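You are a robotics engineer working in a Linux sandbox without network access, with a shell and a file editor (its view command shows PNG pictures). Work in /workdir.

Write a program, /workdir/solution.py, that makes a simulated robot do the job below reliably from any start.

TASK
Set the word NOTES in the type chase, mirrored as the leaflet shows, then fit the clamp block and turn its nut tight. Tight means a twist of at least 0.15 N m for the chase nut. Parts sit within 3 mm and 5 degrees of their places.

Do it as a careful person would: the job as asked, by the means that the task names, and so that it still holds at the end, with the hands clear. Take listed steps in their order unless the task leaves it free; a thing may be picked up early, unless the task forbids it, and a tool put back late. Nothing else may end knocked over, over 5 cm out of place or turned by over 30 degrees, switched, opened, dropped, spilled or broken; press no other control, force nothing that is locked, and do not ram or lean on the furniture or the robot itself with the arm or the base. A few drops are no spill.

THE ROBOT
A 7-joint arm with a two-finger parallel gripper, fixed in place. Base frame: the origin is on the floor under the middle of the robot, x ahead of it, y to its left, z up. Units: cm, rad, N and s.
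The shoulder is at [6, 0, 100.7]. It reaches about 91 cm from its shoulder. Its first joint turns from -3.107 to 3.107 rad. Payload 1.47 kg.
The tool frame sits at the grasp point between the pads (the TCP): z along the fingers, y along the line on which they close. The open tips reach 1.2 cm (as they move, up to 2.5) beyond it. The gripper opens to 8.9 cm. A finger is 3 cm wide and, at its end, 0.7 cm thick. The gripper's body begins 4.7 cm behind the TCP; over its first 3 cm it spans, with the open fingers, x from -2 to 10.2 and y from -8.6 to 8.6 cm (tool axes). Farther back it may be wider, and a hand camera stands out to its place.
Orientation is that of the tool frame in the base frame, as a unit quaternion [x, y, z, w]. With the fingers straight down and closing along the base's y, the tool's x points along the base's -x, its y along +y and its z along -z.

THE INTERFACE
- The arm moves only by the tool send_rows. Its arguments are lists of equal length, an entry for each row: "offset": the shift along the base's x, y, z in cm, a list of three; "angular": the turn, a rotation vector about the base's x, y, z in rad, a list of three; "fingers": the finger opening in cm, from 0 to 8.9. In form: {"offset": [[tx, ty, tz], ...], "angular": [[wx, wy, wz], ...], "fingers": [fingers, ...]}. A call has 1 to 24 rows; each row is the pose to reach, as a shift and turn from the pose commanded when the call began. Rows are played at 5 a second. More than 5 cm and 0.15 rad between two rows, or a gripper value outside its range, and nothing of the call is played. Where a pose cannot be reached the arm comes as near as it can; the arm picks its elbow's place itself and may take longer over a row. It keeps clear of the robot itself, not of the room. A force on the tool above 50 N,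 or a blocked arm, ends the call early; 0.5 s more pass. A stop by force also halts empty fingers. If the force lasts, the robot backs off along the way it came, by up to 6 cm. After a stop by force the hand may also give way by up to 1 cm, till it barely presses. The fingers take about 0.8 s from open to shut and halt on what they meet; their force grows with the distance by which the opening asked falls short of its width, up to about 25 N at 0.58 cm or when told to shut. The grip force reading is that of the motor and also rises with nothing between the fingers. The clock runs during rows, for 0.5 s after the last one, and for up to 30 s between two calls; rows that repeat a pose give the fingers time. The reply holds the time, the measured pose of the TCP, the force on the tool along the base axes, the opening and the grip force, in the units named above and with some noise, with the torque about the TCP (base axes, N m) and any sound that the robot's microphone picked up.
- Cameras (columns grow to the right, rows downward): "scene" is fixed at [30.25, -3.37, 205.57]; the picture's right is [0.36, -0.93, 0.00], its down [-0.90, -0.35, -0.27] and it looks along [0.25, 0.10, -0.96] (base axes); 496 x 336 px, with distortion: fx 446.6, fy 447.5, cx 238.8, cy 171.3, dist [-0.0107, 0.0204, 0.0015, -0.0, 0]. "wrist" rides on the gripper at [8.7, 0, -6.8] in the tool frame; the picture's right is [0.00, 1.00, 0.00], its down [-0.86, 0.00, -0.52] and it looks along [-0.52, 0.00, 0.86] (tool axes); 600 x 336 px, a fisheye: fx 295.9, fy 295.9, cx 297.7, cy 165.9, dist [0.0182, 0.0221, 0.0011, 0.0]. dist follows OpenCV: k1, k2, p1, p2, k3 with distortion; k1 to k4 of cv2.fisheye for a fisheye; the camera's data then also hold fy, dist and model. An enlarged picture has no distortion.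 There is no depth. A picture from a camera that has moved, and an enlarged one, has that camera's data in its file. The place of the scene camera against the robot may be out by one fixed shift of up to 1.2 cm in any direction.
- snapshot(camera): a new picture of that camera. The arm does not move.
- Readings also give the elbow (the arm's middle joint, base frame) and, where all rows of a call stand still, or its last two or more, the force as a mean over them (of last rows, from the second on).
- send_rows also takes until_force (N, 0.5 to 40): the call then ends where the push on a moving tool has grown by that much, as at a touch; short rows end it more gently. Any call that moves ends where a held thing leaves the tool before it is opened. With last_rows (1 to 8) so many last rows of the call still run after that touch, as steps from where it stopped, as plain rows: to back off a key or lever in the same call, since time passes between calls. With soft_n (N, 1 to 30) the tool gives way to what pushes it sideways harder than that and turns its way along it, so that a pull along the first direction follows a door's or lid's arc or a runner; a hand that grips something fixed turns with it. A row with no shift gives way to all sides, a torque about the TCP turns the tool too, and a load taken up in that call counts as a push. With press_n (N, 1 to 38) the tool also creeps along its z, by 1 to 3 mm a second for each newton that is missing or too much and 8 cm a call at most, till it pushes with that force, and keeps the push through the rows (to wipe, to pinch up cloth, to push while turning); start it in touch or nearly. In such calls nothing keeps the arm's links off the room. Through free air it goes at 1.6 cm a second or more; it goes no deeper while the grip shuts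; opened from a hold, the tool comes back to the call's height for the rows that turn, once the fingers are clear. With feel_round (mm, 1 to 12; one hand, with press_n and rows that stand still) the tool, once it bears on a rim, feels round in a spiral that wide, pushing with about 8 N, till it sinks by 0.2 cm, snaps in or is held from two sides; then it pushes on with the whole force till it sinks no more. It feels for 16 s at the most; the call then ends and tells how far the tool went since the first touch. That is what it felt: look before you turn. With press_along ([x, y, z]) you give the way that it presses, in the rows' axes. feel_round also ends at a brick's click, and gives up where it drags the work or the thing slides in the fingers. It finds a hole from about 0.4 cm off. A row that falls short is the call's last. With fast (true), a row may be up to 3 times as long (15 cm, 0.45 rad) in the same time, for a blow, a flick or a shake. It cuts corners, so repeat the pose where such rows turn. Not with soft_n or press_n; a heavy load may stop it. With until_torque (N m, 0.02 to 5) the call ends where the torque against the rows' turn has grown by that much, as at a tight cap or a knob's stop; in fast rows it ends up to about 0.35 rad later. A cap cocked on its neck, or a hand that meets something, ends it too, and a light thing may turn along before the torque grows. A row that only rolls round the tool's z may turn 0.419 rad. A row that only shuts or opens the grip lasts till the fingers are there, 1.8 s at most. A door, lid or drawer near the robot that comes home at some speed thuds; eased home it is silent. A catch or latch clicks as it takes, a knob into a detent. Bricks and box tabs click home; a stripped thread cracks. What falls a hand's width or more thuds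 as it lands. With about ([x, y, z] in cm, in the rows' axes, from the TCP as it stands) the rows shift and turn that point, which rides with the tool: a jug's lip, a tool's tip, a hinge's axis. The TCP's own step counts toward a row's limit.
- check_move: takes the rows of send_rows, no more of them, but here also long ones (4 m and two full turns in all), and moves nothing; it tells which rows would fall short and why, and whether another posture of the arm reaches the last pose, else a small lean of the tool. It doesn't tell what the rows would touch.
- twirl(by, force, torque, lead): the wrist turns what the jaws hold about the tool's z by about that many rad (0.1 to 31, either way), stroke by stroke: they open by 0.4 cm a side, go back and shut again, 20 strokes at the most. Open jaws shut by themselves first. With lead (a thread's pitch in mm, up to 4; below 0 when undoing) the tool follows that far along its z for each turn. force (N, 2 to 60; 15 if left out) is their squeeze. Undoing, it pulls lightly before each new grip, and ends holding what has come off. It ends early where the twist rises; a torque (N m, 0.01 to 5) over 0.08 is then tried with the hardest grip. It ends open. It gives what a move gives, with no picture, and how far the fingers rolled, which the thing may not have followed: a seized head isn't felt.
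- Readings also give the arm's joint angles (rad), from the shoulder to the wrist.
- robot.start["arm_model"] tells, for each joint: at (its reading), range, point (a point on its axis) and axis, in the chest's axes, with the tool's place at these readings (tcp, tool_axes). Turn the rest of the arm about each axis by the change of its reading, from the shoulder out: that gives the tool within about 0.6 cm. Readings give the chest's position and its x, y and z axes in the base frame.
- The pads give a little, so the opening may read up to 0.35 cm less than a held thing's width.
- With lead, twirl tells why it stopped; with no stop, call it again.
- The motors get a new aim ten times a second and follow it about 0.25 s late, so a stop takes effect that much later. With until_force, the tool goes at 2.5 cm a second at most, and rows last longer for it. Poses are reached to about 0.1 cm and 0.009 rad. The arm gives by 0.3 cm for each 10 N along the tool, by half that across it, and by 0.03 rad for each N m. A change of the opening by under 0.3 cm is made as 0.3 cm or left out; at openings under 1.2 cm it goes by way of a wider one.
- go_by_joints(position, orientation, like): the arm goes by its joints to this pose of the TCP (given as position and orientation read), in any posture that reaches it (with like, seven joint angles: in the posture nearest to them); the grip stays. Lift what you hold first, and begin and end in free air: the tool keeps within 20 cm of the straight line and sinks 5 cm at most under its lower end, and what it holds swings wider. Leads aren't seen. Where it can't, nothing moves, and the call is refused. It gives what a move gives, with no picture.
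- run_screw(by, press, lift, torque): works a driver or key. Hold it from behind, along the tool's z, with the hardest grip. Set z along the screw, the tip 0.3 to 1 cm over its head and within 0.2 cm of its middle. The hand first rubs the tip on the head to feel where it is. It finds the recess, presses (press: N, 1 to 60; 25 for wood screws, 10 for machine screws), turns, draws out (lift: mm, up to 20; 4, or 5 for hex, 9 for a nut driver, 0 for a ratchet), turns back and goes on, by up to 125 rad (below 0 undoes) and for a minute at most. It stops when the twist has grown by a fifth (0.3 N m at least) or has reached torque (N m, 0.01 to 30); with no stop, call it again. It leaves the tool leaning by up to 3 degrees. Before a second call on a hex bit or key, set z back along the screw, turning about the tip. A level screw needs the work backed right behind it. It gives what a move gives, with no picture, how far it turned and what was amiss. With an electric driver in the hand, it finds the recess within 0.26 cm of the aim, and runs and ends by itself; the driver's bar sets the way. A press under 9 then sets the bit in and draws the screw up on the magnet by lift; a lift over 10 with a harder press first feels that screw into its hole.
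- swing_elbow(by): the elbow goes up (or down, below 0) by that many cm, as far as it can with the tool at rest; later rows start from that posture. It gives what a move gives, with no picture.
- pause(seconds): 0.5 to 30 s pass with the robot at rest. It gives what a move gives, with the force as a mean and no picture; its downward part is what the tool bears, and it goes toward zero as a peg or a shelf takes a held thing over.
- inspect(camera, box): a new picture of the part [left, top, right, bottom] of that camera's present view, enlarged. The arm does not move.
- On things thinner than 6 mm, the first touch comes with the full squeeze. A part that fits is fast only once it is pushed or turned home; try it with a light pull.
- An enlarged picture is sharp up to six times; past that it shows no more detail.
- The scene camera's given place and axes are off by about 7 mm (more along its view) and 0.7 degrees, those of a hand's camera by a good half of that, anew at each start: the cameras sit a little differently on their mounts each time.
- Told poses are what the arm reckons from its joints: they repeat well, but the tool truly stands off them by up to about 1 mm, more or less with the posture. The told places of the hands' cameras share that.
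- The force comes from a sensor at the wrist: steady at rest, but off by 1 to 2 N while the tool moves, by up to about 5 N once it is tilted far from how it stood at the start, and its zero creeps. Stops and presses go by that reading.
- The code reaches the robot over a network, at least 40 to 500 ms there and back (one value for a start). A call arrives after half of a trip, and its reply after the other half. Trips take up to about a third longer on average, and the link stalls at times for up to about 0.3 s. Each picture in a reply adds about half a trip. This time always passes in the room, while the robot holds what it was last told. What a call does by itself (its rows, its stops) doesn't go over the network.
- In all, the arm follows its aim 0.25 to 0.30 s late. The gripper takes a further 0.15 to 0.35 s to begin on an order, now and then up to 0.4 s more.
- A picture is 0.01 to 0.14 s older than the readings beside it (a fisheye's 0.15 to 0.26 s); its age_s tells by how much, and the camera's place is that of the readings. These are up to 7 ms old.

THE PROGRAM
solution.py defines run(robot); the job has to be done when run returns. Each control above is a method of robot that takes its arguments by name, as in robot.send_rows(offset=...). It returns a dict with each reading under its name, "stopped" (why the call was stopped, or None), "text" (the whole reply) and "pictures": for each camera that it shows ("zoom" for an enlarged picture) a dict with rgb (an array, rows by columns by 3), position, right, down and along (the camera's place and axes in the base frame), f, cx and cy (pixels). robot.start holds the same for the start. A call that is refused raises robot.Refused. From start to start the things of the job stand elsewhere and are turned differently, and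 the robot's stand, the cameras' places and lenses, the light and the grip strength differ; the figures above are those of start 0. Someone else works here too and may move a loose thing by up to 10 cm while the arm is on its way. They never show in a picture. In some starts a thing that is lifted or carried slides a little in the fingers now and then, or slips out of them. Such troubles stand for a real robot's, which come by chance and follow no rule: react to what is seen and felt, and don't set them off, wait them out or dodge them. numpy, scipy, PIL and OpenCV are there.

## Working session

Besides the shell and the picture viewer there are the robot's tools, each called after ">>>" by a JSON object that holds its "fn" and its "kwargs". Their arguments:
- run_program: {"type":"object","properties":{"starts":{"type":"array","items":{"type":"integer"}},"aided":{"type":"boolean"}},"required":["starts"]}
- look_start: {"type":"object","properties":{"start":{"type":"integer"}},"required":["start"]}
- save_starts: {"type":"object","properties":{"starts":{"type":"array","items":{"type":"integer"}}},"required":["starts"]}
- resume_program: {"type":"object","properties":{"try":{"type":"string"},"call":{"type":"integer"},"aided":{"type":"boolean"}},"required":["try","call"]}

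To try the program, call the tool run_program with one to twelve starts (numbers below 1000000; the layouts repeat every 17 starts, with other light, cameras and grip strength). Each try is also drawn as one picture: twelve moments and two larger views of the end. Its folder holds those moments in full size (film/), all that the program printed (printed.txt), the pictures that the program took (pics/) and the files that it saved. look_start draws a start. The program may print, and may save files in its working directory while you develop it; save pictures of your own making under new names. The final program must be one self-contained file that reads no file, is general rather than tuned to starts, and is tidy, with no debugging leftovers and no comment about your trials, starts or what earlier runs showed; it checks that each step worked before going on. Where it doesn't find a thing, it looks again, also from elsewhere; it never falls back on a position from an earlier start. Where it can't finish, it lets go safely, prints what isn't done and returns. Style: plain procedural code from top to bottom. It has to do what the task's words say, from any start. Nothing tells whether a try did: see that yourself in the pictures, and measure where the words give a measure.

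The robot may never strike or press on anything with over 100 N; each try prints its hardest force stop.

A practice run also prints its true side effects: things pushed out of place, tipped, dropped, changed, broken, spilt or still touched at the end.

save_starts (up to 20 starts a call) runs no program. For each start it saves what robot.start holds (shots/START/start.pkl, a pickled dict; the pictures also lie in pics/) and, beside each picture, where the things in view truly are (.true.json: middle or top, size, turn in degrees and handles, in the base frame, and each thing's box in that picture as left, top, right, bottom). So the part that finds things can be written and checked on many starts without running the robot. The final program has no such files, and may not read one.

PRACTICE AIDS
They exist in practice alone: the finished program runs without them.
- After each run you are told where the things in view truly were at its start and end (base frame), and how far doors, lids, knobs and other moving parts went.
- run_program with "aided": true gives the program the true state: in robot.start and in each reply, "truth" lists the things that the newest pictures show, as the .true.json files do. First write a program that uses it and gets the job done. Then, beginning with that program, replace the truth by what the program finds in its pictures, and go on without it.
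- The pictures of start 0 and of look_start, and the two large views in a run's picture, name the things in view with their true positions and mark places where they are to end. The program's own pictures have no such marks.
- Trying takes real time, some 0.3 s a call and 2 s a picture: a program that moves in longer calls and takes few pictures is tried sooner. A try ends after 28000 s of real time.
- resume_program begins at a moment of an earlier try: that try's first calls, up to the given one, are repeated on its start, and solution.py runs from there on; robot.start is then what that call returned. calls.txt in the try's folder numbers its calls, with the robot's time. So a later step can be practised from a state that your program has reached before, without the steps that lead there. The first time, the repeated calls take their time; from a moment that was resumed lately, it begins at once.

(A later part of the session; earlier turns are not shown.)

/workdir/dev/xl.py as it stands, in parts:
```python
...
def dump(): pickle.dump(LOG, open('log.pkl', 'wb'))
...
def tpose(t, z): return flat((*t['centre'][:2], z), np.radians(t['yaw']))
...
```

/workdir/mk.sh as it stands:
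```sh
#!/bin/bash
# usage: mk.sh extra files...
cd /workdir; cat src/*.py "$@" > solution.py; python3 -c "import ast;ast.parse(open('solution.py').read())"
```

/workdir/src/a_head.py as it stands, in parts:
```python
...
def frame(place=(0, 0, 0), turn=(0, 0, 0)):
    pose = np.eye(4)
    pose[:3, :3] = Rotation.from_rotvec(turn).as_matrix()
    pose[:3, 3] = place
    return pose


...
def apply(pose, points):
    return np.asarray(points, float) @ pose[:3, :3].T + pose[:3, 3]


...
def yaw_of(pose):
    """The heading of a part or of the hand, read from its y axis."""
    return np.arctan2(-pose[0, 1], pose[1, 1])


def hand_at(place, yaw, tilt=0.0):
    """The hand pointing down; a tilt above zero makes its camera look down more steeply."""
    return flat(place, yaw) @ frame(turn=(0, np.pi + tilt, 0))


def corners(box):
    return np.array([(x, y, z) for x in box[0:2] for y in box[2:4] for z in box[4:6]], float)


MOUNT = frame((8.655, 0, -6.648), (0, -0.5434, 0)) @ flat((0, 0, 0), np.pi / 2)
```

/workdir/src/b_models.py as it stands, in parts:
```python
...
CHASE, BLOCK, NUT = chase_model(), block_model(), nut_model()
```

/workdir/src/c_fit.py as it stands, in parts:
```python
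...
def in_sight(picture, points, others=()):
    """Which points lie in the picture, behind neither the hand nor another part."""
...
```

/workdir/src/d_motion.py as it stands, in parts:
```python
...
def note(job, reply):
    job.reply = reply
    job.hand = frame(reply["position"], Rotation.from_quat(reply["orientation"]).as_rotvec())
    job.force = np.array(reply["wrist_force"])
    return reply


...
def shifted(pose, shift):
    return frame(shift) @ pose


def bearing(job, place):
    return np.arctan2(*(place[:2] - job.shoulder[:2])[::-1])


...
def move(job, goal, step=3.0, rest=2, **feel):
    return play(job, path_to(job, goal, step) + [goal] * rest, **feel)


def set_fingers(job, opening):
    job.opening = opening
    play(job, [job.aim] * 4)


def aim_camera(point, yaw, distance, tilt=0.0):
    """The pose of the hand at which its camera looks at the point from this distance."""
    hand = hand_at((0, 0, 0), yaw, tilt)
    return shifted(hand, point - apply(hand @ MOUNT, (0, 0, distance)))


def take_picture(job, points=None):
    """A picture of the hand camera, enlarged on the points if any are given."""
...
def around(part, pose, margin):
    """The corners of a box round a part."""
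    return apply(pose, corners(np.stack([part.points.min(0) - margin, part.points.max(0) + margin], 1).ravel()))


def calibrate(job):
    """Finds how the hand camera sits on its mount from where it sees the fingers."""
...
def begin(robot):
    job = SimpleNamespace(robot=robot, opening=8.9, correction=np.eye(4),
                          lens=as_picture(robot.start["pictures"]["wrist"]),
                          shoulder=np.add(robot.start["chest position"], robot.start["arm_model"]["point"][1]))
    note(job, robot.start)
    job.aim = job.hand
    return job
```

```bash
cd /workdir && python3 - <<'E'
import pickle,cv2,numpy as np
ims=[pickle.load(open(f'runs/007_start{s}/e4.pkl','rb'))['over']['rgb'][:,:,::-1] for s in (1,2,12,14,8,11)]
cv2.imwrite('pics/a.png',cv2.resize(np.vstack([np.hstack(ims[k:k+2]) for k in (0,2,4)]),None,fx=1.25,fy=1.25,interpolation=cv2.INTER_CUBIC))
for s in range(17):
    d=pickle.load(open(f'shots/{s}/start.pkl','rb'))['pictures']['scene']
    p=np.array(d['position']);a=np.array(d['along']); print(s,p.round(0),(p+a*(74-p[2])/a[2]).round(0)[:2],round(d['f']),end=' | ')
E
```

```text
0 [ 30.  -3. 206.] [65. 10.] 447 | 1 [ 32.  -2. 168.] [65.  8.] 439 | 2 [ 27.  27. 164.] [49.  7.] 321 | 3 [ 40.  16. 172.] [61. 15.] 379 | 4 [ 34.   9. 170.] [69. -4.] 447 | 5 [ 30.   8. 166.] [57. -1.] 362 | 6 [ 31.  17. 172.] [55. -4.] 387 | 7 [ 23.   7. 202.] [55. -4.] 447 | 8 [ 46.  12. 170.] [65. -6.] 400 | 9 [ 38.  13. 174.] [57.  2.] 328 | 10 [ 34.  15. 176.] [61. 11.] 447 | 11 [ 42.  10. 170.] [48. 48.] 447 | 12 [ 11. -15. 197.] [55. 10.] 447 | 13 [ 24.  25. 165.] [61.  9.] 416 | 14 [-15.  88. 161.] [68.  0.] 447 | 15 [ 42. -16. 168.] [57. -1.] 327 | 16 [ 36.   8. 171.] [59.  5.] 447 | 
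```

View /workdir/pics/a.png

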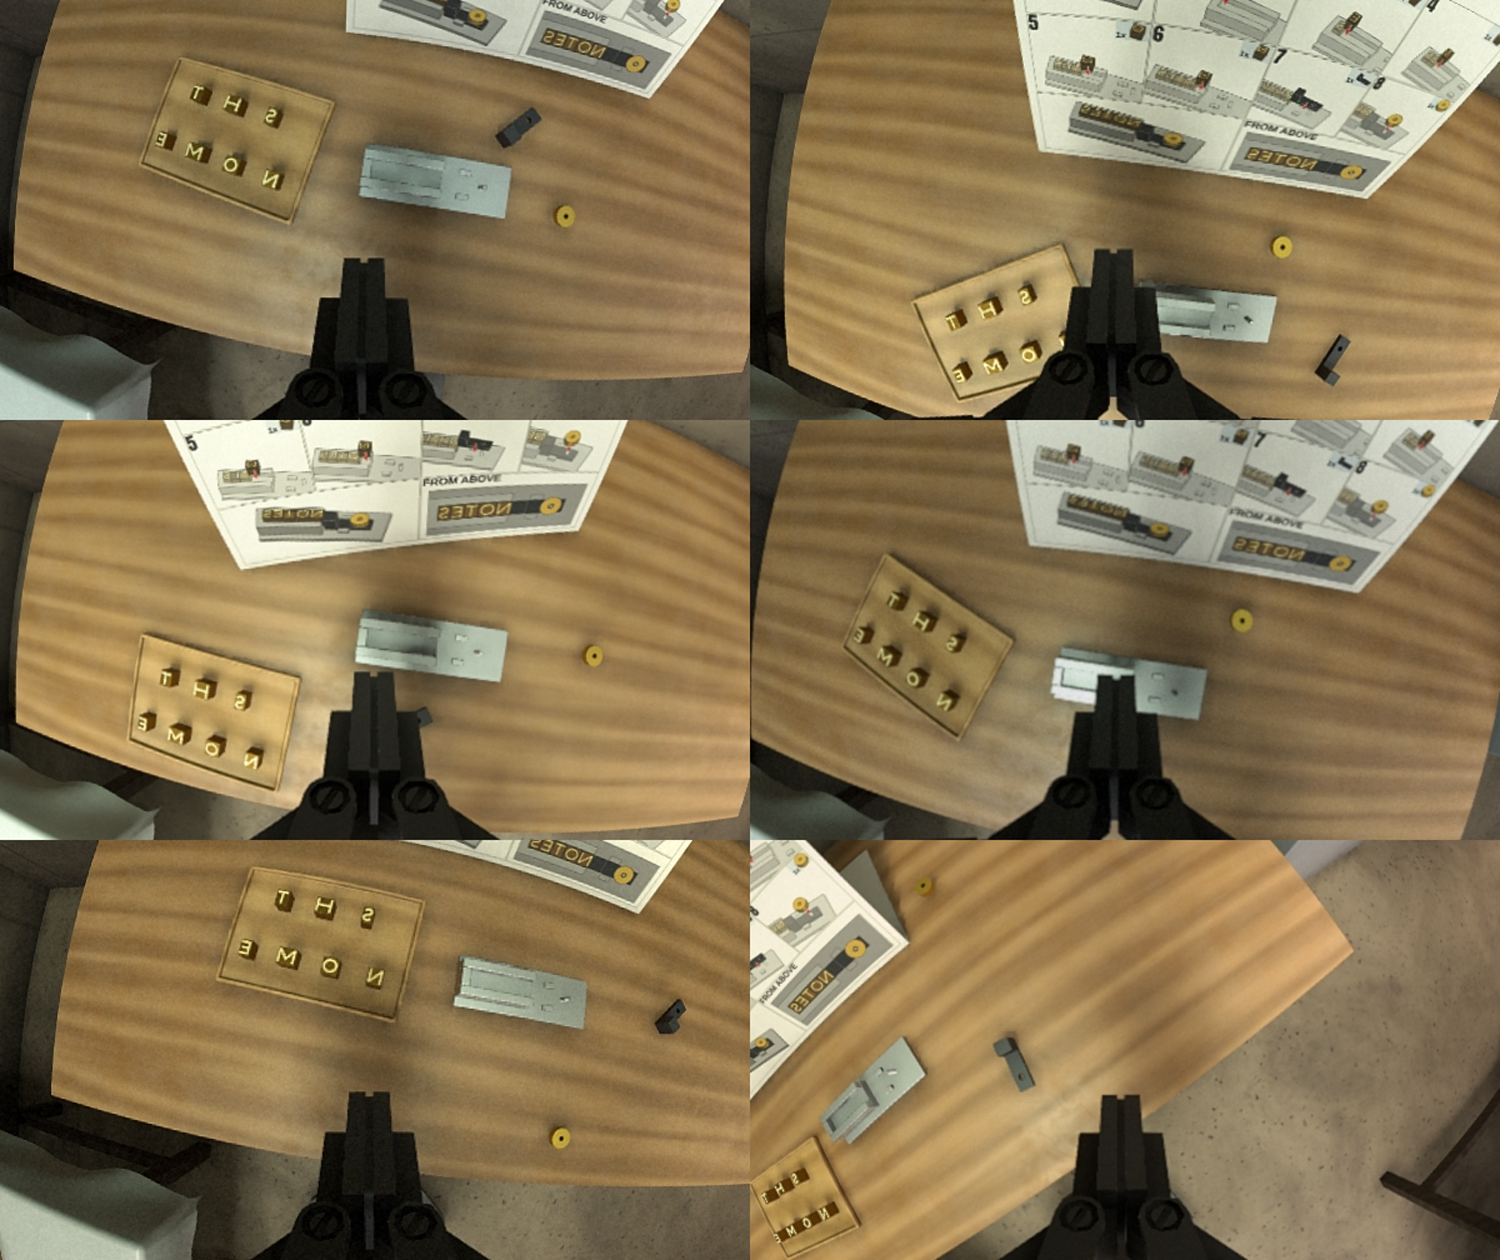

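```bash
cd /workdir && grep inspect runs/009_start1/calls.txt | awk '{printf "%s ",$1}'; cat > dev/e8.py <<'E'
def run(robot):
    job = SimpleNamespace(robot=robot, opening=0.0, shoulder=np.array([6, 0, 100.7])); note(job, robot.start); job.aim = job.hand
    LG = pickle.load(open('/workdir/runs/009_start1/log.pkl', 'rb'))
    t = robot.start['t']; k = 3 if t < 60 else 23 if t < 180 else 27
    name, pic, ((_, p), (_, c)) = LG[k]; H = inv(pic.hand) @ p
    rel, h, low, offs = {3: (frame((-6.3, 0, 2.3)), 1.4, .5, [(0, y) for y in (0, .06, -.06, .1, -.1, .14, -.14, .2, -.2, .3, -.3)]),
      23: (frame((3.45, 0, .8)), 2.2, -.1, [(x, 0) for x in (0, .1, -.1, .17, -.17, .25, -.25)] + [(0, y) for y in (.1, -.1, .17, -.17, .25, -.25)]),
      27: (frame((4.95, 0, 2.73)), .3, -.7, [(x, 0) for x in (.1, -.1, .17, -.17, .25, -.25, .35)] + [(0, y) for y in (.1, -.1, .17, -.17, .25, -.25)])}[k]
    for o in offs:
        g = c @ rel @ frame((*o, 0))
        move(job, shifted(g, (0, 0, h)) @ inv(H)); a = (inv(c @ rel) @ job.hand @ H)[:3, 3]; f0, m0 = job.force, np.array(job.reply['moment'])
        move(job, shifted(g, (0, 0, low)) @ inv(H), step=.2, until_force=4)
        print(o, a[:2], (inv(c @ rel) @ job.hand @ H)[:3, 3], 'F', c[:3, :3].T @ (job.force - f0), 'M', c[:3, :3].T @ (job.reply['moment'] - m0), job.reply['grip_width'])
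        move(job, shifted(job.aim, (0, 0, (c @ rel)[2, 3] + h - (job.aim @ H)[2, 3])), step=.5)
    robot.inspect(camera='wrist', box=[200, 70, 400, 270])
E
./mk.sh dev/xl.py dev/e8.py
```

```text
8 10 14 18 22 28 32 36 40 46 50 54 58 64 68 72 76 82 86 90 94 100 104 108 112 117 121 125 129 132 134 136 139 
```

>>> {"fn": "resume_program", "kwargs": {"try": "009_start1", "call": 22}}

```text
start 1: the program ran to its end; ended at 81 s after 34 calls; force stops 0; side effects: type s is still touched; picture: runs/011_start1/film.png
truly, at the start (base frame, cm): letter s type middle [70.1, 22.4, 75.7], turned -101.0 degrees; letter e type middle [65.9, 35.9, 75.7], turned -101.0 degrees; letter t type middle [72.0, 32.2, 75.7], turned -101.0 degrees; letter o type middle [64.0, 26.1, 75.7], turned -101.0 degrees; letter n type middle [63.1, 21.2, 75.7], turned -101.0 degrees; clamp block middle [73.8, -6.0, 75.5], turned -44.0 degrees; chase nut middle [64.2, -13.2, 74.7], turned -137.0 degrees; letter m type middle [65.0, 31.0, 75.7], turned -101.0 degrees; type tray middle [67.8, 27.9, 74.5], turned -101.0 degrees; letter h type middle [71.0, 27.3, 75.7], turned -101.0 degrees
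truly, at the end (base frame, cm): letter s type middle [65.5, 9.3, 79.0], turned -90.0 degrees; letter e type middle [65.9, 35.9, 75.7], turned -101.0 degrees; letter t type middle [72.0, 32.2, 75.7], turned -101.0 degrees; letter o type middle [64.0, 26.1, 75.7], turned -101.0 degrees; letter n type middle [63.1, 21.2, 75.7], turned -101.0 degrees; clamp block middle [73.8, -6.0, 75.5], turned -44.0 degrees; chase nut middle [64.2, -13.2, 74.7], turned -137.0 degrees; type chase middle [65.7, 3.0, 75.8], turned -90.0 degrees; letter h type middle [71.0, 27.3, 75.7], turned -101.0 degrees; type tray middle [67.8, 27.9, 74.5], turned -101.0 degrees; letter m type middle [65.0, 31.0, 75.7], turned -101.0 degrees; leaflet middle [91.9, -4.7, 87.3], turned -89.0 degrees
(0, 0) [-0.01  0.01] [-0.06  -0.     0.437] F [-0.1 -0.   0.1] M [ 0.   -0.01 -0.  ] 1.89
(0, 0.06) [-0.06  0.08] [-0.06   0.04   0.987] F [-0.199 -0.201  0.1  ] M [-0.03 -0.    0.01] 1.89
(0, -0.06) [-0.029 -0.063] [-0.009 -0.043  0.564] F [-0.   0.1  0.1] M [-0.01  0.01  0.01] 1.89
(0, 0.1) [0.071 0.087] [0.041 0.117 1.124] F [ 0.102 -0.6    0.7  ] M [-0.   -0.    0.01] 1.89
(0, -0.1) [-0.004 -0.085] [-0.004 -0.035  0.535] F [0.099 0.4   0.3  ] M [0.02 0.01 0.01] 1.89
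(0, 0.14) [-0.065  0.155] [-0.065  0.135  1.105] F [ 0.302 -0.699  0.6  ] M [-0.01  0.04  0.01] 1.89
(0, -0.14) [ 0.014 -0.115] [ 0.068 -0.039  0.606] F [-0.008  2.7    1.   ] M [ 0.07  0.01 -0.01] 1.89
(0, 0.2) [0.042 0.245] [0.052 0.275 1.165] F [-0. -0.  1.] M [0. 0. 0.] 1.89
(0, -0.2) [-0.028 -0.233] [ 0.032 -0.093  0.954] F [ 0.092  2.9   -0.8  ] M [ 0.13  0.01 -0.02] 1.89
(0, 0.3) [-0.067  0.161] [-0.046  0.141  1.172] F [0.099 0.3   0.9  ] M [-0.03  0.03  0.01] 1.89
(0, -0.3) [-0.059 -0.28 ] [ 0.041 -0.098  0.557] F [-0.007  2.5    0.9  ] M [ 0.08  0.02 -0.01] 1.89
```

>>> {"fn": "resume_program", "kwargs": {"try": "009_start1", "call": 112}}

```text
start 1: the program ran to its end; ended at 235 s after 40 calls; force stops 0; side effects: chase clamp is still touched; picture: runs/012_start1/film.png
truly, at the start (base frame, cm): letter s type middle [70.1, 22.4, 75.7], turned -101.0 degrees; letter e type middle [65.9, 35.9, 75.7], turned -101.0 degrees; letter t type middle [72.0, 32.2, 75.7], turned -101.0 degrees; letter o type middle [64.0, 26.1, 75.7], turned -101.0 degrees; letter n type middle [63.1, 21.2, 75.7], turned -101.0 degrees; clamp block middle [73.8, -6.0, 75.5], turned -44.0 degrees; chase nut middle [64.2, -13.2, 74.7], turned -137.0 degrees; letter m type middle [65.0, 31.0, 75.7], turned -101.0 degrees; type tray middle [67.8, 27.9, 74.5], turned -101.0 degrees; letter h type middle [71.0, 27.3, 75.7], turned -101.0 degrees
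truly, at the end (base frame, cm): letter s type middle [65.8, 9.9, 77.6], turned -90.0 degrees; letter e type middle [65.8, 8.6, 77.6], turned -90.0 degrees; letter t type middle [65.8, 7.1, 77.6], turned -90.0 degrees; letter o type middle [65.8, 5.4, 77.6], turned -90.0 degrees; letter n type middle [65.8, 3.6, 77.6], turned -90.0 degrees; clamp block middle [65.5, -0.5, 78.7], turned -91.0 degrees; chase nut middle [64.2, -13.2, 74.7], turned -137.0 degrees; type chase middle [65.8, 3.0, 75.8], turned -90.0 degrees; leaflet middle [91.9, -4.7, 87.3], turned -89.0 degrees; letter h type middle [71.0, 27.3, 75.7], turned -101.0 degrees; type tray middle [67.8, 27.9, 74.5], turned -101.0 degrees; letter m type middle [65.0, 31.0, 75.7], turned -101.0 degrees
(0, 0) [-0.009 -0.068] [-0.05   0.022  0.155] F [-0.199 -0.101  1.5  ] M [-0.    0.01  0.  ] 1.92
(0.1, 0) [0.068 0.002] [0.048 0.032 0.134] F [-0.3   -0.002  1.5  ] M [0.01 0.01 0.  ] 1.92
(-0.1, 0) [-0.112 -0.029] [-0.122  0.001  0.134] F [-0.001  0.1    1.7  ] M [0.02 0.02 0.01] 1.92
(0.17, 0) [ 0.188 -0.008] [0.173 0.048 1.956] F [-0.101  0.199  1.   ] M [ 0.   -0.03 -0.  ] 1.89
(-0.17, 0) [-0.147 -0.015] [-0.122  0.004  0.124] F [-0.501  0.197  1.   ] M [ 0.05  0.04 -0.01] 1.89
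(0.25, 0) [ 0.188 -0.038] [ 0.208 -0.018  1.904] F [-0.101  0.099  0.8  ] M [0.01 0.   0.  ] 1.89
(-0.25, 0) [-0.149 -0.019] [-0.089  0.011  1.229] F [ 0.201 -0.199  0.4  ] M [ 0.   -0.02 -0.  ] 1.89
(0, 0.1) [-0.137  0.109] [-0.077  0.085  0.54 ] F [-0.1   -0.001  0.4  ] M [-0.01 -0.    0.01] 1.89
(0, -0.1) [-0.026 -0.104] [-0.021 -0.029  0.148] F [-0.102  0.299  1.8  ] M [0.02 0.01 0.01] 1.89
(0, 0.17) [0.003 0.166] [-0.038  0.126  1.706] F [-0.4   -0.002  0.2  ] M [ 0.   -0.01 -0.  ] 1.89
(0, -0.17) [ 0.045 -0.124] [ 0.054 -0.074  1.85 ] F [-0.201  0.099  1.3  ] M [ 0.03 -0.04  0.01] 1.89
(0, 0.25) [-0.02   0.202] [-0.025  0.227  1.82 ] F [-0.201  0.099  1.3  ] M [ 0.01 -0.05  0.01] 1.89
(0, -0.25) [-0.021 -0.186] [-0.021 -0.156  1.795] F [-0.2   -0.001  0.8  ] M [ 0.01 -0.03  0.01] 1.89
```

```bash
cd /workdir && cat > dev/e9.py <<'E'
def lookout_pose(job, azimuth, radius):
    heading = job.heading + azimuth
    hand = hand_at((0, 0, 0), heading + np.pi, 0.66)
    return shifted(hand, job.shoulder + (radius * np.cos(heading), radius * np.sin(heading), 15) - (hand @ MOUNT)[:3, 3])
def slim(p):
    return dict(rgb=p.rgb, f=p.f, centre=p.centre, fisheye=p.fisheye, told=p.told, eye=p.eye, hand=p.hand, shades=p.shades, faint=p.faint)
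def run(robot):
    job = begin(robot); s = robot.start['pictures']['scene']
    job.heading = bearing(job, np.array(s['position']) + np.array(s['along']) * (job.shoulder[2] - 25 - s['position'][2]) / s['along'][2])
    move(job, shifted(job.aim, (0, 0, 113 - job.aim[2, 3])))
    g = lookout_pose(job, 0, 50)
    note(job, robot.go_by_joints(position=g[:3, 3].tolist(), orientation=Rotation.from_matrix(g[:3, :3]).as_quat().tolist(), like=[job.heading, 0, 0, 1.7, 0, 1.2, 0])); job.aim = g
    move(job, g); cal = calibrate(job); set_fingers(job, 8.9)
    D = dict(wide=[], zoom=[], chase=[], corr=job.correction, heading=job.heading); T = {}; done = set(); oks = []
    for az, r in ((0, 50), (0, 36), (.55, 36), (.45, 50), (-.45, 50), (-.55, 36)):
        oks.append(move(job, lookout_pose(job, az, r), rest=3)); pic = take_picture(job); D['wide'].append(slim(pic))
        T.update({t['name']: t for t in robot.snapshot(camera='wrist')['truth']})
        for n, t in T.items():
            c = np.array(t['centre']); m = 11 if n == 'type chase' else 6
            if n not in done and n not in ('leaflet', 'type tray') and norm(c[:2] - pic.eye[:2, 3]) < 36 and in_sight(pic, c + corners((-2, 2, -2, 2, 0, 0))).all():
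                done.add(n); D['zoom'].append((n, slim(take_picture(job, c + corners((-m, m, -m, m, 0, 0))))))
    D['truth'] = T; C = tpose(T['type chase'], 74); cy = yaw_of(C)
    move(job, lookout_pose(job, 0, 40))
    for a in ((.8, 0, -.8, -1.57, -2.4, -3.14, -3.9) if abs(C[0, 3] - 60.8) < 5.1 and C[1, 3] > 2 and C[1, 3] < 4 else (.8, -.8)):
        oks.append(move(job, aim_camera(apply(C, (0, 0, 2)), cy + a, 20), rest=3)); D['chase'].append(slim(take_picture(job, around(CHASE, C, .7))))
    print(cal, all(oks), len(done))
    pickle.dump(D, open('e9.pkl', 'wb'))
E
./mk.sh dev/xl.py dev/e9.py
```

```text
(no output)
```

>>> {"fn": "run_program", "kwargs": {"starts": [0,1,2,3,4,5,6,7,8], "aided": true}}

```text
start 0: the program ran to its end; ended at 46 s after 39 calls; force stops 0; side effects: none; picture: runs/013_start0/film.png
truly, at the start (base frame, cm): letter s type middle [73.6, 22.7, 75.7], turned -77.0 degrees; letter e type middle [64.5, 33.5, 75.7], turned -77.0 degrees; letter t type middle [71.4, 32.5, 75.7], turned -77.0 degrees; letter o type middle [66.6, 23.7, 75.7], turned -77.0 degrees; letter n type middle [67.7, 18.9, 75.7], turned -77.0 degrees; clamp block middle [75.7, -20.6, 75.5], turned 28.0 degrees; chase nut middle [68.0, -15.9, 74.7], turned 85.0 degrees; letter m type middle [65.5, 28.6, 75.7], turned -77.0 degrees
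truly, at the end (base frame, cm): letter s type middle [73.6, 22.7, 75.7], turned -77.0 degrees; letter e type middle [64.5, 33.5, 75.7], turned -77.0 degrees; letter t type middle [71.4, 32.5, 75.7], turned -77.0 degrees; letter o type middle [66.6, 23.7, 75.7], turned -77.0 degrees; letter n type middle [67.7, 18.9, 75.7], turned -77.0 degrees; clamp block middle [75.7, -20.6, 75.5], turned 28.0 degrees; chase nut middle [68.0, -15.9, 74.7], turned 85.0 degrees; type chase middle [65.8, -2.0, 75.8], turned -90.0 degrees; leaflet middle [93.2, 0.1, 87.3], turned -91.0 degrees; type tray middle [69.3, 26.9, 74.5], turned -77.0 degrees; letter h type middle [72.5, 27.6, 75.7], turned -77.0 degrees; letter m type middle [65.5, 28.6, 75.7], turned -77.0 degrees
True True 10

start 1: the program ran to its end; ended at 52 s after 49 calls; force stops 0; side effects: none; picture: runs/013_start1/film.png
truly, at the start (base frame, cm): letter s type middle [70.1, 22.4, 75.7], turned -101.0 degrees; letter e type middle [65.9, 35.9, 75.7], turned -101.0 degrees; letter t type middle [72.0, 32.2, 75.7], turned -101.0 degrees; letter o type middle [64.0, 26.1, 75.7], turned -101.0 degrees; letter n type middle [63.1, 21.2, 75.7], turned -101.0 degrees; clamp block middle [73.8, -6.0, 75.5], turned -44.0 degrees; chase nut middle [64.2, -13.2, 74.7], turned -137.0 degrees; letter m type middle [65.0, 31.0, 75.7], turned -101.0 degrees; type tray middle [67.8, 27.9, 74.5], turned -101.0 degrees; letter h type middle [71.0, 27.3, 75.7], turned -101.0 degrees
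truly, at the end (base frame, cm): letter s type middle [70.1, 22.4, 75.7], turned -101.0 degrees; letter e type middle [65.9, 35.9, 75.7], turned -101.0 degrees; letter t type middle [72.0, 32.2, 75.7], turned -101.0 degrees; letter o type middle [64.0, 26.1, 75.7], turned -101.0 degrees; letter n type middle [63.1, 21.2, 75.7], turned -101.0 degrees; clamp block middle [73.8, -6.0, 75.5], turned -44.0 degrees; chase nut middle [64.2, -13.2, 74.7], turned -137.0 degrees; type chase middle [65.8, 3.0, 75.8], turned -90.0 degrees; leaflet middle [91.9, -4.7, 87.3], turned -89.0 degrees; letter h type middle [71.0, 27.3, 75.7], turned -101.0 degrees; type tray middle [67.8, 27.9, 74.5], turned -101.0 degrees; letter m type middle [65.0, 31.0, 75.7], turned -101.0 degrees
True True 10

start 2: the program ran to its end; ended at 61 s after 39 calls; force stops 0; side effects: none; picture: runs/013_start2/film.png
truly, at the start (base frame, cm): letter s type middle [50.2, 19.0, 75.7], turned -60.0 degrees; letter e type middle [38.3, 26.6, 75.7], turned -60.0 degrees; letter t type middle [45.3, 27.7, 75.7], turned -60.0 degrees; letter o type middle [43.3, 17.9, 75.7], turned -60.0 degrees; letter n type middle [45.7, 13.6, 75.7], turned -60.0 degrees; clamp block middle [46.0, -21.1, 75.5], turned -24.0 degrees; chase nut middle [59.8, -9.8, 74.7], turned 74.0 degrees; type chase middle [50.8, -2.0, 75.8], turned -90.0 degrees; leaflet middle [76.8, -0.7, 87.3], turned -89.0 degrees; letter m type middle [40.8, 22.2, 75.7], turned -60.0 degrees; type tray middle [44.9, 21.7, 74.5], turned -60.0 degrees; letter h type middle [47.8, 23.3, 75.7], turned -60.0 degrees
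truly, at the end (base frame, cm): letter s type middle [50.2, 19.0, 75.7], turned -60.0 degrees; letter e type middle [38.3, 26.6, 75.7], turned -60.0 degrees; letter t type middle [45.3, 27.7, 75.7], turned -60.0 degrees; letter o type middle [43.3, 17.9, 75.7], turned -60.0 degrees; letter n type middle [45.7, 13.6, 75.7], turned -60.0 degrees; clamp block middle [46.0, -21.1, 75.5], turned -24.0 degrees; chase nut middle [59.8, -9.8, 74.7], turned 74.0 degrees; type chase middle [50.8, -2.0, 75.8], turned -90.0 degrees; leaflet middle [76.8, -0.7, 87.3], turned -89.0 degrees; type tray middle [44.9, 21.7, 74.5], turned -60.0 degrees; letter h type middle [47.8, 23.3, 75.7], turned -60.0 degrees; letter m type middle [40.8, 22.2, 75.7], turned -60.0 degrees
True True 10

start 3: the program ran to its end; ended at 45 s after 39 calls; force stops 0; side effects: none; picture: runs/013_start3/film.png
truly, at the start (base frame, cm): letter s type middle [63.2, 24.8, 75.7], turned -104.0 degrees; letter e type middle [59.9, 38.6, 75.7], turned -104.0 degrees; letter t type middle [65.7, 34.5, 75.7], turned -104.0 degrees; letter o type middle [57.4, 28.9, 75.7], turned -104.0 degrees; letter n type middle [56.2, 24.0, 75.7], turned -104.0 degrees; clamp block middle [64.2, -8.8, 75.5], turned -149.0 degrees; chase nut middle [78.4, 11.7, 74.7], turned 31.0 degrees; letter m type middle [58.7, 33.7, 75.7], turned -104.0 degrees; type tray middle [61.2, 30.5, 74.5], turned -104.0 degrees; letter h type middle [64.4, 29.7, 75.7], turned -104.0 degrees; type chase middle [70.8, 8.0, 75.8], turned -90.0 degrees
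truly, at the end (base frame, cm): letter s type middle [63.2, 24.8, 75.7], turned -104.0 degrees; letter e type middle [59.9, 38.6, 75.7], turned -104.0 degrees; letter t type middle [65.7, 34.5, 75.7], turned -104.0 degrees; letter o type middle [57.4, 28.9, 75.7], turned -104.0 degrees; letter n type middle [56.2, 24.0, 75.7], turned -104.0 degrees; clamp block middle [64.2, -8.8, 75.5], turned -149.0 degrees; chase nut middle [78.4, 11.7, 74.7], turned 31.0 degrees; type chase middle [70.8, 8.0, 75.8], turned -90.0 degrees; leaflet middle [95.6, 5.7, 87.3], turned -91.0 degrees; letter h type middle [64.4, 29.7, 75.7], turned -104.0 degrees; type tray middle [61.2, 30.5, 74.5], turned -104.0 degrees; letter m type middle [58.7, 33.7, 75.7], turned -104.0 degrees
True True 10

start 4: the program ran to its end; ended at 43 s after 40 calls; force stops 0; side effects: none; picture: runs/013_start4/film.png
truly, at the start (base frame, cm): letter s type middle [76.5, 10.1, 75.7], turned -74.0 degrees; letter e type middle [66.7, 20.3, 75.7], turned -74.0 degrees; letter t type middle [73.7, 19.7, 75.7], turned -74.0 degrees; letter o type middle [69.5, 10.7, 75.7], turned -74.0 degrees; letter n type middle [70.8, 5.9, 75.7], turned -74.0 degrees; clamp block middle [56.0, 3.5, 75.5], turned -122.0 degrees; chase nut middle [58.0, -13.3, 74.7], turned 170.0 degrees
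truly, at the end (base frame, cm): letter s type middle [76.5, 10.1, 75.7], turned -74.0 degrees; letter e type middle [66.7, 20.3, 75.7], turned -74.0 degrees; letter t type middle [73.7, 19.7, 75.7], turned -74.0 degrees; letter o type middle [69.5, 10.7, 75.7], turned -74.0 degrees; letter n type middle [70.8, 5.9, 75.7], turned -74.0 degrees; clamp block middle [56.0, 3.5, 75.5], turned -122.0 degrees; chase nut middle [58.0, -13.3, 74.7], turned 170.0 degrees; type chase middle [70.8, -12.0, 75.8], turned -90.0 degrees; leaflet middle [87.5, -22.7, 87.3], turned -92.0 degrees; type tray middle [71.9, 14.0, 74.5], turned -74.0 degrees; letter h type middle [75.1, 14.9, 75.7], turned -74.0 degrees; letter m type middle [68.1, 15.5, 75.7], turned -74.0 degrees
True True 10

start 5: the program ran to its end; ended at 44 s after 40 calls; force stops 0; side effects: none; picture: runs/013_start5/film.png
truly, at the start (base frame, cm): letter s type middle [59.3, 17.0, 75.7], turned -59.0 degrees; letter e type middle [47.2, 24.3, 75.7], turned -59.0 degrees; letter t type middle [54.2, 25.5, 75.7], turned -59.0 degrees; letter o type middle [52.4, 15.7, 75.7], turned -59.0 degrees; letter n type middle [54.9, 11.4, 75.7], turned -59.0 degrees; clamp block middle [62.1, -28.2, 75.5], turned -139.0 degrees; chase nut middle [49.9, -10.0, 74.7], turned 16.0 degrees; type chase middle [60.8, -7.0, 75.8], turned -90.0 degrees; letter m type middle [49.8, 20.0, 75.7], turned -59.0 degrees; type tray middle [53.9, 19.5, 74.5], turned -59.0 degrees
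truly, at the end (base frame, cm): letter s type middle [59.3, 17.0, 75.7], turned -59.0 degrees; letter e type middle [47.2, 24.3, 75.7], turned -59.0 degrees; letter t type middle [54.2, 25.5, 75.7], turned -59.0 degrees; letter o type middle [52.4, 15.7, 75.7], turned -59.0 degrees; letter n type middle [54.9, 11.4, 75.7], turned -59.0 degrees; clamp block middle [62.1, -28.2, 75.5], turned -139.0 degrees; chase nut middle [49.9, -10.0, 74.7], turned 16.0 degrees; type chase middle [60.8, -7.0, 75.8], turned -90.0 degrees; leaflet middle [83.2, -0.9, 87.3], turned -76.0 degrees; type tray middle [53.9, 19.5, 74.5], turned -59.0 degrees; letter h type middle [56.7, 21.2, 75.7], turned -59.0 degrees; letter m type middle [49.8, 20.0, 75.7], turned -59.0 degrees
True True 10

start 6: the program ran to its end; ended at 51 s after 40 calls; force stops 0; side effects: none; picture: runs/013_start6/film.png
truly, at the start (base frame, cm): letter s type middle [62.7, 16.3, 75.7], turned -87.0 degrees; letter e type middle [55.3, 28.4, 75.7], turned -87.0 degrees; letter t type middle [62.1, 26.3, 75.7], turned -87.0 degrees; letter o type middle [55.9, 18.4, 75.7], turned -87.0 degrees; letter n type middle [56.2, 13.4, 75.7], turned -87.0 degrees; clamp block middle [70.1, -2.9, 75.5], turned -124.0 degrees; chase nut middle [45.1, -10.3, 74.7], turned -43.0 degrees; type chase middle [60.8, -2.0, 75.8], turned -90.0 degrees; letter m type middle [55.6, 23.4, 75.7], turned -87.0 degrees; type tray middle [59.1, 21.1, 74.5], turned -87.0 degrees; letter h type middle [62.4, 21.3, 75.7], turned -87.0 degrees
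truly, at the end (base frame, cm): letter s type middle [62.7, 16.3, 75.7], turned -87.0 degrees; letter e type middle [55.3, 28.4, 75.7], turned -87.0 degrees; letter t type middle [62.1, 26.3, 75.7], turned -87.0 degrees; letter o type middle [55.9, 18.4, 75.7], turned -87.0 degrees; letter n type middle [56.2, 13.4, 75.7], turned -87.0 degrees; clamp block middle [70.1, -2.9, 75.5], turned -124.0 degrees; chase nut middle [45.1, -10.3, 74.7], turned -43.0 degrees; type chase middle [60.8, -2.0, 75.8], turned -90.0 degrees; leaflet middle [86.0, -3.3, 87.3], turned -89.0 degrees; letter h type middle [62.4, 21.3, 75.7], turned -87.0 degrees; type tray middle [59.1, 21.1, 74.5], turned -87.0 degrees; letter m type middle [55.6, 23.4, 75.7], turned -87.0 degrees
True True 10

start 7: the program ran to its end; ended at 48 s after 40 calls; force stops 0; side effects: none; picture: runs/013_start7/film.png
truly, at the start (base frame, cm): letter s type middle [54.4, 12.0, 75.7], turned -94.0 degrees; letter e type middle [48.6, 24.9, 75.7], turned -94.0 degrees; letter t type middle [55.1, 22.0, 75.7], turned -94.0 degrees; letter o type middle [48.0, 14.9, 75.7], turned -94.0 degrees; letter n type middle [47.6, 9.9, 75.7], turned -94.0 degrees; clamp block middle [57.3, -34.2, 75.5], turned 90.0 degrees; chase nut middle [71.4, -4.8, 74.7], turned -156.0 degrees; type chase middle [60.8, -7.0, 75.8], turned -90.0 degrees; letter h type middle [54.7, 17.0, 75.7], turned -94.0 degrees; type tray middle [51.4, 17.2, 74.5], turned -94.0 degrees; letter m type middle [48.3, 19.9, 75.7], turned -94.0 degrees
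truly, at the end (base frame, cm): letter s type middle [54.4, 12.0, 75.7], turned -94.0 degrees; letter e type middle [48.6, 24.9, 75.7], turned -94.0 degrees; letter t type middle [55.1, 22.0, 75.7], turned -94.0 degrees; letter o type middle [48.0, 14.9, 75.7], turned -94.0 degrees; letter n type middle [47.6, 9.9, 75.7], turned -94.0 degrees; clamp block middle [57.3, -34.2, 75.5], turned 90.0 degrees; chase nut middle [71.4, -4.8, 74.7], turned -156.0 degrees; type chase middle [60.8, -7.0, 75.8], turned -90.0 degrees; leaflet middle [86.0, -3.7, 87.3], turned -91.0 degrees; letter h type middle [54.7, 17.0, 75.7], turned -94.0 degrees; type tray middle [51.4, 17.2, 74.5], turned -94.0 degrees; letter m type middle [48.3, 19.9, 75.7], turned -94.0 degrees
True True 10

start 8: the program ran to its end; ended at 56 s after 40 calls; force stops 0; side effects: none; picture: runs/013_start8/film.png
truly, at the start (base frame, cm): letter s type middle [76.1, 12.4, 75.7], turned -96.0 degrees; letter e type middle [70.8, 25.5, 75.7], turned -96.0 degrees; letter t type middle [77.1, 22.4, 75.7], turned -96.0 degrees; letter o type middle [69.8, 15.6, 75.7], turned -96.0 degrees; letter n type middle [69.3, 10.6, 75.7], turned -96.0 degrees; clamp block middle [72.2, -30.9, 75.5], turned -46.0 degrees; chase nut middle [54.2, -14.4, 74.7], turned -84.0 degrees; type chase middle [70.8, -7.0, 75.8], turned -90.0 degrees; letter m type middle [70.3, 20.5, 75.7], turned -96.0 degrees
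truly, at the end (base frame, cm): letter s type middle [76.1, 12.4, 75.7], turned -96.0 degrees; letter e type middle [70.8, 25.5, 75.7], turned -96.0 degrees; letter t type middle [77.1, 22.4, 75.7], turned -96.0 degrees; letter o type middle [69.8, 15.6, 75.7], turned -96.0 degrees; letter n type middle [69.3, 10.6, 75.7], turned -96.0 degrees; clamp block middle [72.2, -30.9, 75.5], turned -46.0 degrees; chase nut middle [54.2, -14.4, 74.7], turned -84.0 degrees; type chase middle [70.8, -7.0, 75.8], turned -90.0 degrees; leaflet middle [96.5, -3.7, 87.3], turned -93.0 degrees; letter h type middle [76.6, 17.4, 75.7], turned -96.0 degrees; type tray middle [73.3, 17.7, 74.5], turned -96.0 degrees; letter m type middle [70.3, 20.5, 75.7], turned -96.0 degrees
True True 10
```

>>> {"fn": "run_program", "kwargs": {"starts": [9,10,11,12,13,14,15,16], "aided": true}}

```text
start 9: the program ran to its end; ended at 56 s after 50 calls; force stops 0; side effects: none; picture: runs/014_start9/film.png
truly, at the start (base frame, cm): letter s type middle [59.1, 23.3, 75.7], turned -80.0 degrees; letter e type middle [50.5, 34.6, 75.7], turned -80.0 degrees; letter t type middle [57.4, 33.2, 75.7], turned -80.0 degrees; letter o type middle [52.2, 24.7, 75.7], turned -80.0 degrees; letter n type middle [53.0, 19.8, 75.7], turned -80.0 degrees; clamp block middle [53.3, -2.2, 75.5], turned -124.0 degrees; chase nut middle [63.6, -24.0, 74.7], turned 102.0 degrees; letter m type middle [51.3, 29.6, 75.7], turned -80.0 degrees; type tray middle [55.0, 27.7, 74.5], turned -80.0 degrees; letter h type middle [58.2, 28.3, 75.7], turned -80.0 degrees
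truly, at the end (base frame, cm): letter s type middle [59.1, 23.3, 75.7], turned -80.0 degrees; letter e type middle [50.5, 34.6, 75.7], turned -80.0 degrees; letter t type middle [57.4, 33.2, 75.7], turned -80.0 degrees; letter o type middle [52.2, 24.7, 75.7], turned -80.0 degrees; letter n type middle [53.0, 19.8, 75.7], turned -80.0 degrees; clamp block middle [53.3, -2.2, 75.5], turned -124.0 degrees; chase nut middle [63.6, -24.0, 74.7], turned 102.0 degrees; type chase middle [65.8, 3.0, 75.8], turned -90.0 degrees; leaflet middle [91.2, -6.9, 87.3], turned -94.0 degrees; letter h type middle [58.2, 28.3, 75.7], turned -80.0 degrees; type tray middle [55.0, 27.7, 74.5], turned -80.0 degrees; letter m type middle [51.3, 29.6, 75.7], turned -80.0 degrees
True True 10

start 10: the program ran to its end; ended at 54 s after 49 calls; force stops 0; side effects: none; picture: runs/014_start10/film.png
truly, at the start (base frame, cm): letter s type middle [65.0, 27.3, 75.7], turned -78.0 degrees; letter e type middle [56.0, 38.2, 75.7], turned -78.0 degrees; letter t type middle [62.9, 37.1, 75.7], turned -78.0 degrees; letter o type middle [58.0, 28.4, 75.7], turned -78.0 degrees; letter n type middle [59.0, 23.5, 75.7], turned -78.0 degrees; clamp block middle [57.0, -9.3, 75.5], turned 67.0 degrees; chase nut middle [69.2, -12.3, 74.7], turned 168.0 degrees; letter m type middle [57.0, 33.3, 75.7], turned -78.0 degrees
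truly, at the end (base frame, cm): letter s type middle [65.0, 27.3, 75.7], turned -78.0 degrees; letter e type middle [56.0, 38.2, 75.7], turned -78.0 degrees; letter t type middle [62.9, 37.1, 75.7], turned -78.0 degrees; letter o type middle [58.0, 28.4, 75.7], turned -78.0 degrees; letter n type middle [59.0, 23.5, 75.7], turned -78.0 degrees; clamp block middle [57.0, -9.3, 75.5], turned 67.0 degrees; chase nut middle [69.2, -12.3, 74.7], turned 168.0 degrees; type chase middle [65.8, 3.0, 75.8], turned -90.0 degrees; leaflet middle [85.2, -4.0, 87.3], turned -88.0 degrees; letter h type middle [64.0, 32.2, 75.7], turned -78.0 degrees; type tray middle [60.7, 31.5, 74.5], turned -78.0 degrees; letter m type middle [57.0, 33.3, 75.7], turned -78.0 degrees
True True 10

start 11: the program ran to its end; ended at 43 s after 39 calls; force stops 0; side effects: none; picture: runs/014_start11/film.png
truly, at the start (base frame, cm): letter s type middle [35.9, 55.1, 75.7], turned -53.0 degrees; letter e type middle [23.1, 61.1, 75.7], turned -53.0 degrees; letter t type middle [29.9, 63.1, 75.7], turned -53.0 degrees; letter o type middle [29.1, 53.1, 75.7], turned -53.0 degrees; letter n type middle [32.1, 49.1, 75.7], turned -53.0 degrees; clamp block middle [58.4, 21.8, 75.5], turned -146.0 degrees; chase nut middle [79.4, 38.8, 74.7], turned -118.0 degrees; letter m type middle [26.1, 57.1, 75.7], turned -53.0 degrees; type tray middle [30.3, 57.1, 74.5], turned -53.0 degrees; letter h type middle [32.9, 59.1, 75.7], turned -53.0 degrees; type chase middle [51.5, 41.6, 75.8], turned -45.0 degrees
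truly, at the end (base frame, cm): letter s type middle [35.9, 55.1, 75.7], turned -53.0 degrees; letter e type middle [23.1, 61.1, 75.7], turned -53.0 degrees; letter t type middle [29.9, 63.1, 75.7], turned -53.0 degrees; letter o type middle [29.1, 53.1, 75.7], turned -53.0 degrees; letter n type middle [32.1, 49.1, 75.7], turned -53.0 degrees; clamp block middle [58.4, 21.8, 75.5], turned -146.0 degrees; chase nut middle [79.4, 38.8, 74.7], turned -118.0 degrees; type chase middle [51.5, 41.6, 75.8], turned -45.0 degrees; leaflet middle [64.8, 61.5, 87.3], turned -48.0 degrees; letter h type middle [32.9, 59.1, 75.7], turned -53.0 degrees; type tray middle [30.3, 57.1, 74.5], turned -53.0 degrees; letter m type middle [26.1, 57.1, 75.7], turned -53.0 degrees
True True 9

start 12: the program ran to its end; ended at 52 s after 49 calls; force stops 0; side effects: none; picture: runs/014_start12/film.png
truly, at the start (base frame, cm): letter s type middle [51.4, 23.6, 75.7], turned -95.0 degrees; letter e type middle [45.9, 36.6, 75.7], turned -95.0 degrees; letter t type middle [52.3, 33.6, 75.7], turned -95.0 degrees; letter o type middle [45.1, 26.7, 75.7], turned -95.0 degrees; letter n type middle [44.6, 21.7, 75.7], turned -95.0 degrees; clamp block middle [51.3, 4.7, 75.5], turned -56.0 degrees; chase nut middle [62.4, -17.5, 74.7], turned 110.0 degrees; type chase middle [60.8, 3.0, 75.8], turned -90.0 degrees; letter h type middle [51.9, 28.6, 75.7], turned -95.0 degrees; type tray middle [48.6, 28.9, 74.5], turned -95.0 degrees; letter m type middle [45.5, 31.6, 75.7], turned -95.0 degrees; leaflet middle [81.4, 8.9, 87.3], turned -74.0 degrees
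truly, at the end (base frame, cm): letter s type middle [51.4, 23.6, 75.7], turned -95.0 degrees; letter e type middle [45.9, 36.6, 75.7], turned -95.0 degrees; letter t type middle [52.3, 33.6, 75.7], turned -95.0 degrees; letter o type middle [45.1, 26.7, 75.7], turned -95.0 degrees; letter n type middle [44.6, 21.7, 75.7], turned -95.0 degrees; clamp block middle [51.3, 4.7, 75.5], turned -56.0 degrees; chase nut middle [62.4, -17.5, 74.7], turned 110.0 degrees; type chase middle [60.8, 3.0, 75.8], turned -90.0 degrees; leaflet middle [81.4, 8.9, 87.3], turned -74.0 degrees; letter h type middle [51.9, 28.6, 75.7], turned -95.0 degrees; type tray middle [48.6, 28.9, 74.5], turned -95.0 degrees; letter m type middle [45.5, 31.6, 75.7], turned -95.0 degrees
True True 10

start 13: the program ran to its end; ended at 46 s after 39 calls; force stops 0; side effects: none; picture: runs/014_start13/film.png
truly, at the start (base frame, cm): letter s type middle [61.2, 20.0, 75.7], turned -101.0 degrees; letter e type middle [57.1, 33.5, 75.7], turned -101.0 degrees; letter t type middle [63.1, 29.8, 75.7], turned -101.0 degrees; letter o type middle [55.2, 23.7, 75.7], turned -101.0 degrees; letter n type middle [54.3, 18.8, 75.7], turned -101.0 degrees; clamp block middle [47.4, 2.4, 75.5], turned 0.0 degrees; chase nut middle [67.8, 2.2, 74.7], turned -165.0 degrees; type chase middle [60.8, -2.0, 75.8], turned -90.0 degrees; letter m type middle [56.2, 28.6, 75.7], turned -101.0 degrees; type tray middle [58.9, 25.5, 74.5], turned -101.0 degrees; letter h type middle [62.2, 24.9, 75.7], turned -101.0 degrees
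truly, at the end (base frame, cm): letter s type middle [61.2, 20.0, 75.7], turned -101.0 degrees; letter e type middle [57.1, 33.5, 75.7], turned -101.0 degrees; letter t type middle [63.1, 29.8, 75.7], turned -101.0 degrees; letter o type middle [55.2, 23.7, 75.7], turned -101.0 degrees; letter n type middle [54.3, 18.8, 75.7], turned -101.0 degrees; clamp block middle [47.4, 2.4, 75.5], turned 0.0 degrees; chase nut middle [67.8, 2.2, 74.7], turned -165.0 degrees; type chase middle [60.8, -2.0, 75.8], turned -90.0 degrees; leaflet middle [82.5, -2.8, 87.3], turned -92.0 degrees; letter h type middle [62.2, 24.9, 75.7], turned -101.0 degrees; type tray middle [58.9, 25.5, 74.5], turned -101.0 degrees; letter m type middle [56.2, 28.6, 75.7], turned -101.0 degrees
True True 10

start 14: the program ran to its end; ended at 44 s after 40 calls; force stops 0; side effects: none; picture: runs/014_start14/film.png
truly, at the start (base frame, cm): letter s type middle [57.1, 29.2, 75.7], turned -112.0 degrees; letter e type middle [55.7, 43.3, 75.7], turned -112.0 degrees; letter t type middle [60.9, 38.4, 75.7], turned -112.0 degrees; letter o type middle [51.9, 34.0, 75.7], turned -112.0 degrees; letter n type middle [50.0, 29.4, 75.7], turned -112.0 degrees; clamp block middle [39.5, 9.4, 75.5], turned -68.0 degrees; chase nut middle [64.9, -3.5, 74.7], turned -137.0 degrees; type chase middle [55.8, 8.0, 75.8], turned -90.0 degrees; leaflet middle [80.2, 1.6, 87.3], turned -88.0 degrees
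truly, at the end (base frame, cm): letter s type middle [57.1, 29.2, 75.7], turned -112.0 degrees; letter e type middle [55.7, 43.3, 75.7], turned -112.0 degrees; letter t type middle [60.9, 38.4, 75.7], turned -112.0 degrees; letter o type middle [51.9, 34.0, 75.7], turned -112.0 degrees; letter n type middle [50.0, 29.4, 75.7], turned -112.0 degrees; clamp block middle [39.5, 9.4, 75.5], turned -68.0 degrees; chase nut middle [64.9, -3.5, 74.7], turned -137.0 degrees; type chase middle [55.8, 8.0, 75.8], turned -90.0 degrees; leaflet middle [80.2, 1.6, 87.3], turned -88.0 degrees; letter h type middle [59.0, 33.8, 75.7], turned -112.0 degrees; type tray middle [55.9, 35.1, 74.5], turned -112.0 degrees; letter m type middle [53.8, 38.6, 75.7], turned -112.0 degrees
True True 10

start 15: the program ran to its end; ended at 50 s after 40 calls; force stops 0; side effects: none; picture: runs/014_start15/film.png
truly, at the start (base frame, cm): letter s type middle [64.8, 12.6, 75.7], turned -106.0 degrees; letter e type middle [61.8, 26.4, 75.7], turned -106.0 degrees; letter t type middle [67.5, 22.2, 75.7], turned -106.0 degrees; letter o type middle [59.1, 16.8, 75.7], turned -106.0 degrees; letter n type middle [57.7, 12.0, 75.7], turned -106.0 degrees; clamp block middle [64.3, -29.4, 75.5], turned 94.0 degrees; chase nut middle [58.5, -24.0, 74.7], turned 76.0 degrees; type chase middle [60.8, -7.0, 75.8], turned -90.0 degrees; type tray middle [62.9, 18.3, 74.5], turned -106.0 degrees; letter h type middle [66.1, 17.4, 75.7], turned -106.0 degrees; letter m type middle [60.4, 21.6, 75.7], turned -106.0 degrees
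truly, at the end (base frame, cm): letter s type middle [64.8, 12.6, 75.7], turned -106.0 degrees; letter e type middle [61.8, 26.4, 75.7], turned -106.0 degrees; letter t type middle [67.5, 22.2, 75.7], turned -106.0 degrees; letter o type middle [59.1, 16.8, 75.7], turned -106.0 degrees; letter n type middle [57.7, 12.0, 75.7], turned -106.0 degrees; clamp block middle [64.3, -29.4, 75.5], turned 94.0 degrees; chase nut middle [58.5, -24.0, 74.7], turned 76.0 degrees; type chase middle [60.8, -7.0, 75.8], turned -90.0 degrees; leaflet middle [87.8, -5.9, 87.3], turned -91.0 degrees; letter h type middle [66.1, 17.4, 75.7], turned -106.0 degrees; type tray middle [62.9, 18.3, 74.5], turned -106.0 degrees; letter m type middle [60.4, 21.6, 75.7], turned -106.0 degrees
True True 10

start 16: the program ran to its end; ended at 45 s after 40 calls; force stops 0; side effects: none; picture: runs/014_start16/film.png
truly, at the start (base frame, cm): letter s type middle [65.2, 14.6, 75.7], turned -98.0 degrees; letter e type middle [60.4, 27.9, 75.7], turned -98.0 degrees; letter t type middle [66.6, 24.5, 75.7], turned -98.0 degrees; letter o type middle [59.0, 18.0, 75.7], turned -98.0 degrees; letter n type middle [58.3, 13.0, 75.7], turned -98.0 degrees; clamp block middle [66.9, -22.9, 75.5], turned -59.0 degrees; chase nut middle [57.0, -0.7, 74.7], turned -86.0 degrees; letter m type middle [59.7, 22.9, 75.7], turned -98.0 degrees; type tray middle [62.6, 20.0, 74.5], turned -98.0 degrees; letter h type middle [65.9, 19.5, 75.7], turned -98.0 degrees
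truly, at the end (base frame, cm): letter s type middle [65.2, 14.6, 75.7], turned -98.0 degrees; letter e type middle [60.4, 27.9, 75.7], turned -98.0 degrees; letter t type middle [66.6, 24.5, 75.7], turned -98.0 degrees; letter o type middle [59.0, 18.0, 75.7], turned -98.0 degrees; letter n type middle [58.3, 13.0, 75.7], turned -98.0 degrees; clamp block middle [66.9, -22.9, 75.5], turned -59.0 degrees; chase nut middle [57.0, -0.7, 74.7], turned -86.0 degrees; type chase middle [65.8, -7.0, 75.8], turned -90.0 degrees; leaflet middle [84.7, -0.4, 87.3], turned -91.0 degrees; letter h type middle [65.9, 19.5, 75.7], turned -98.0 degrees; type tray middle [62.6, 20.0, 74.5], turned -98.0 degrees; letter m type middle [59.7, 22.9, 75.7], turned -98.0 degrees
True True 10
```

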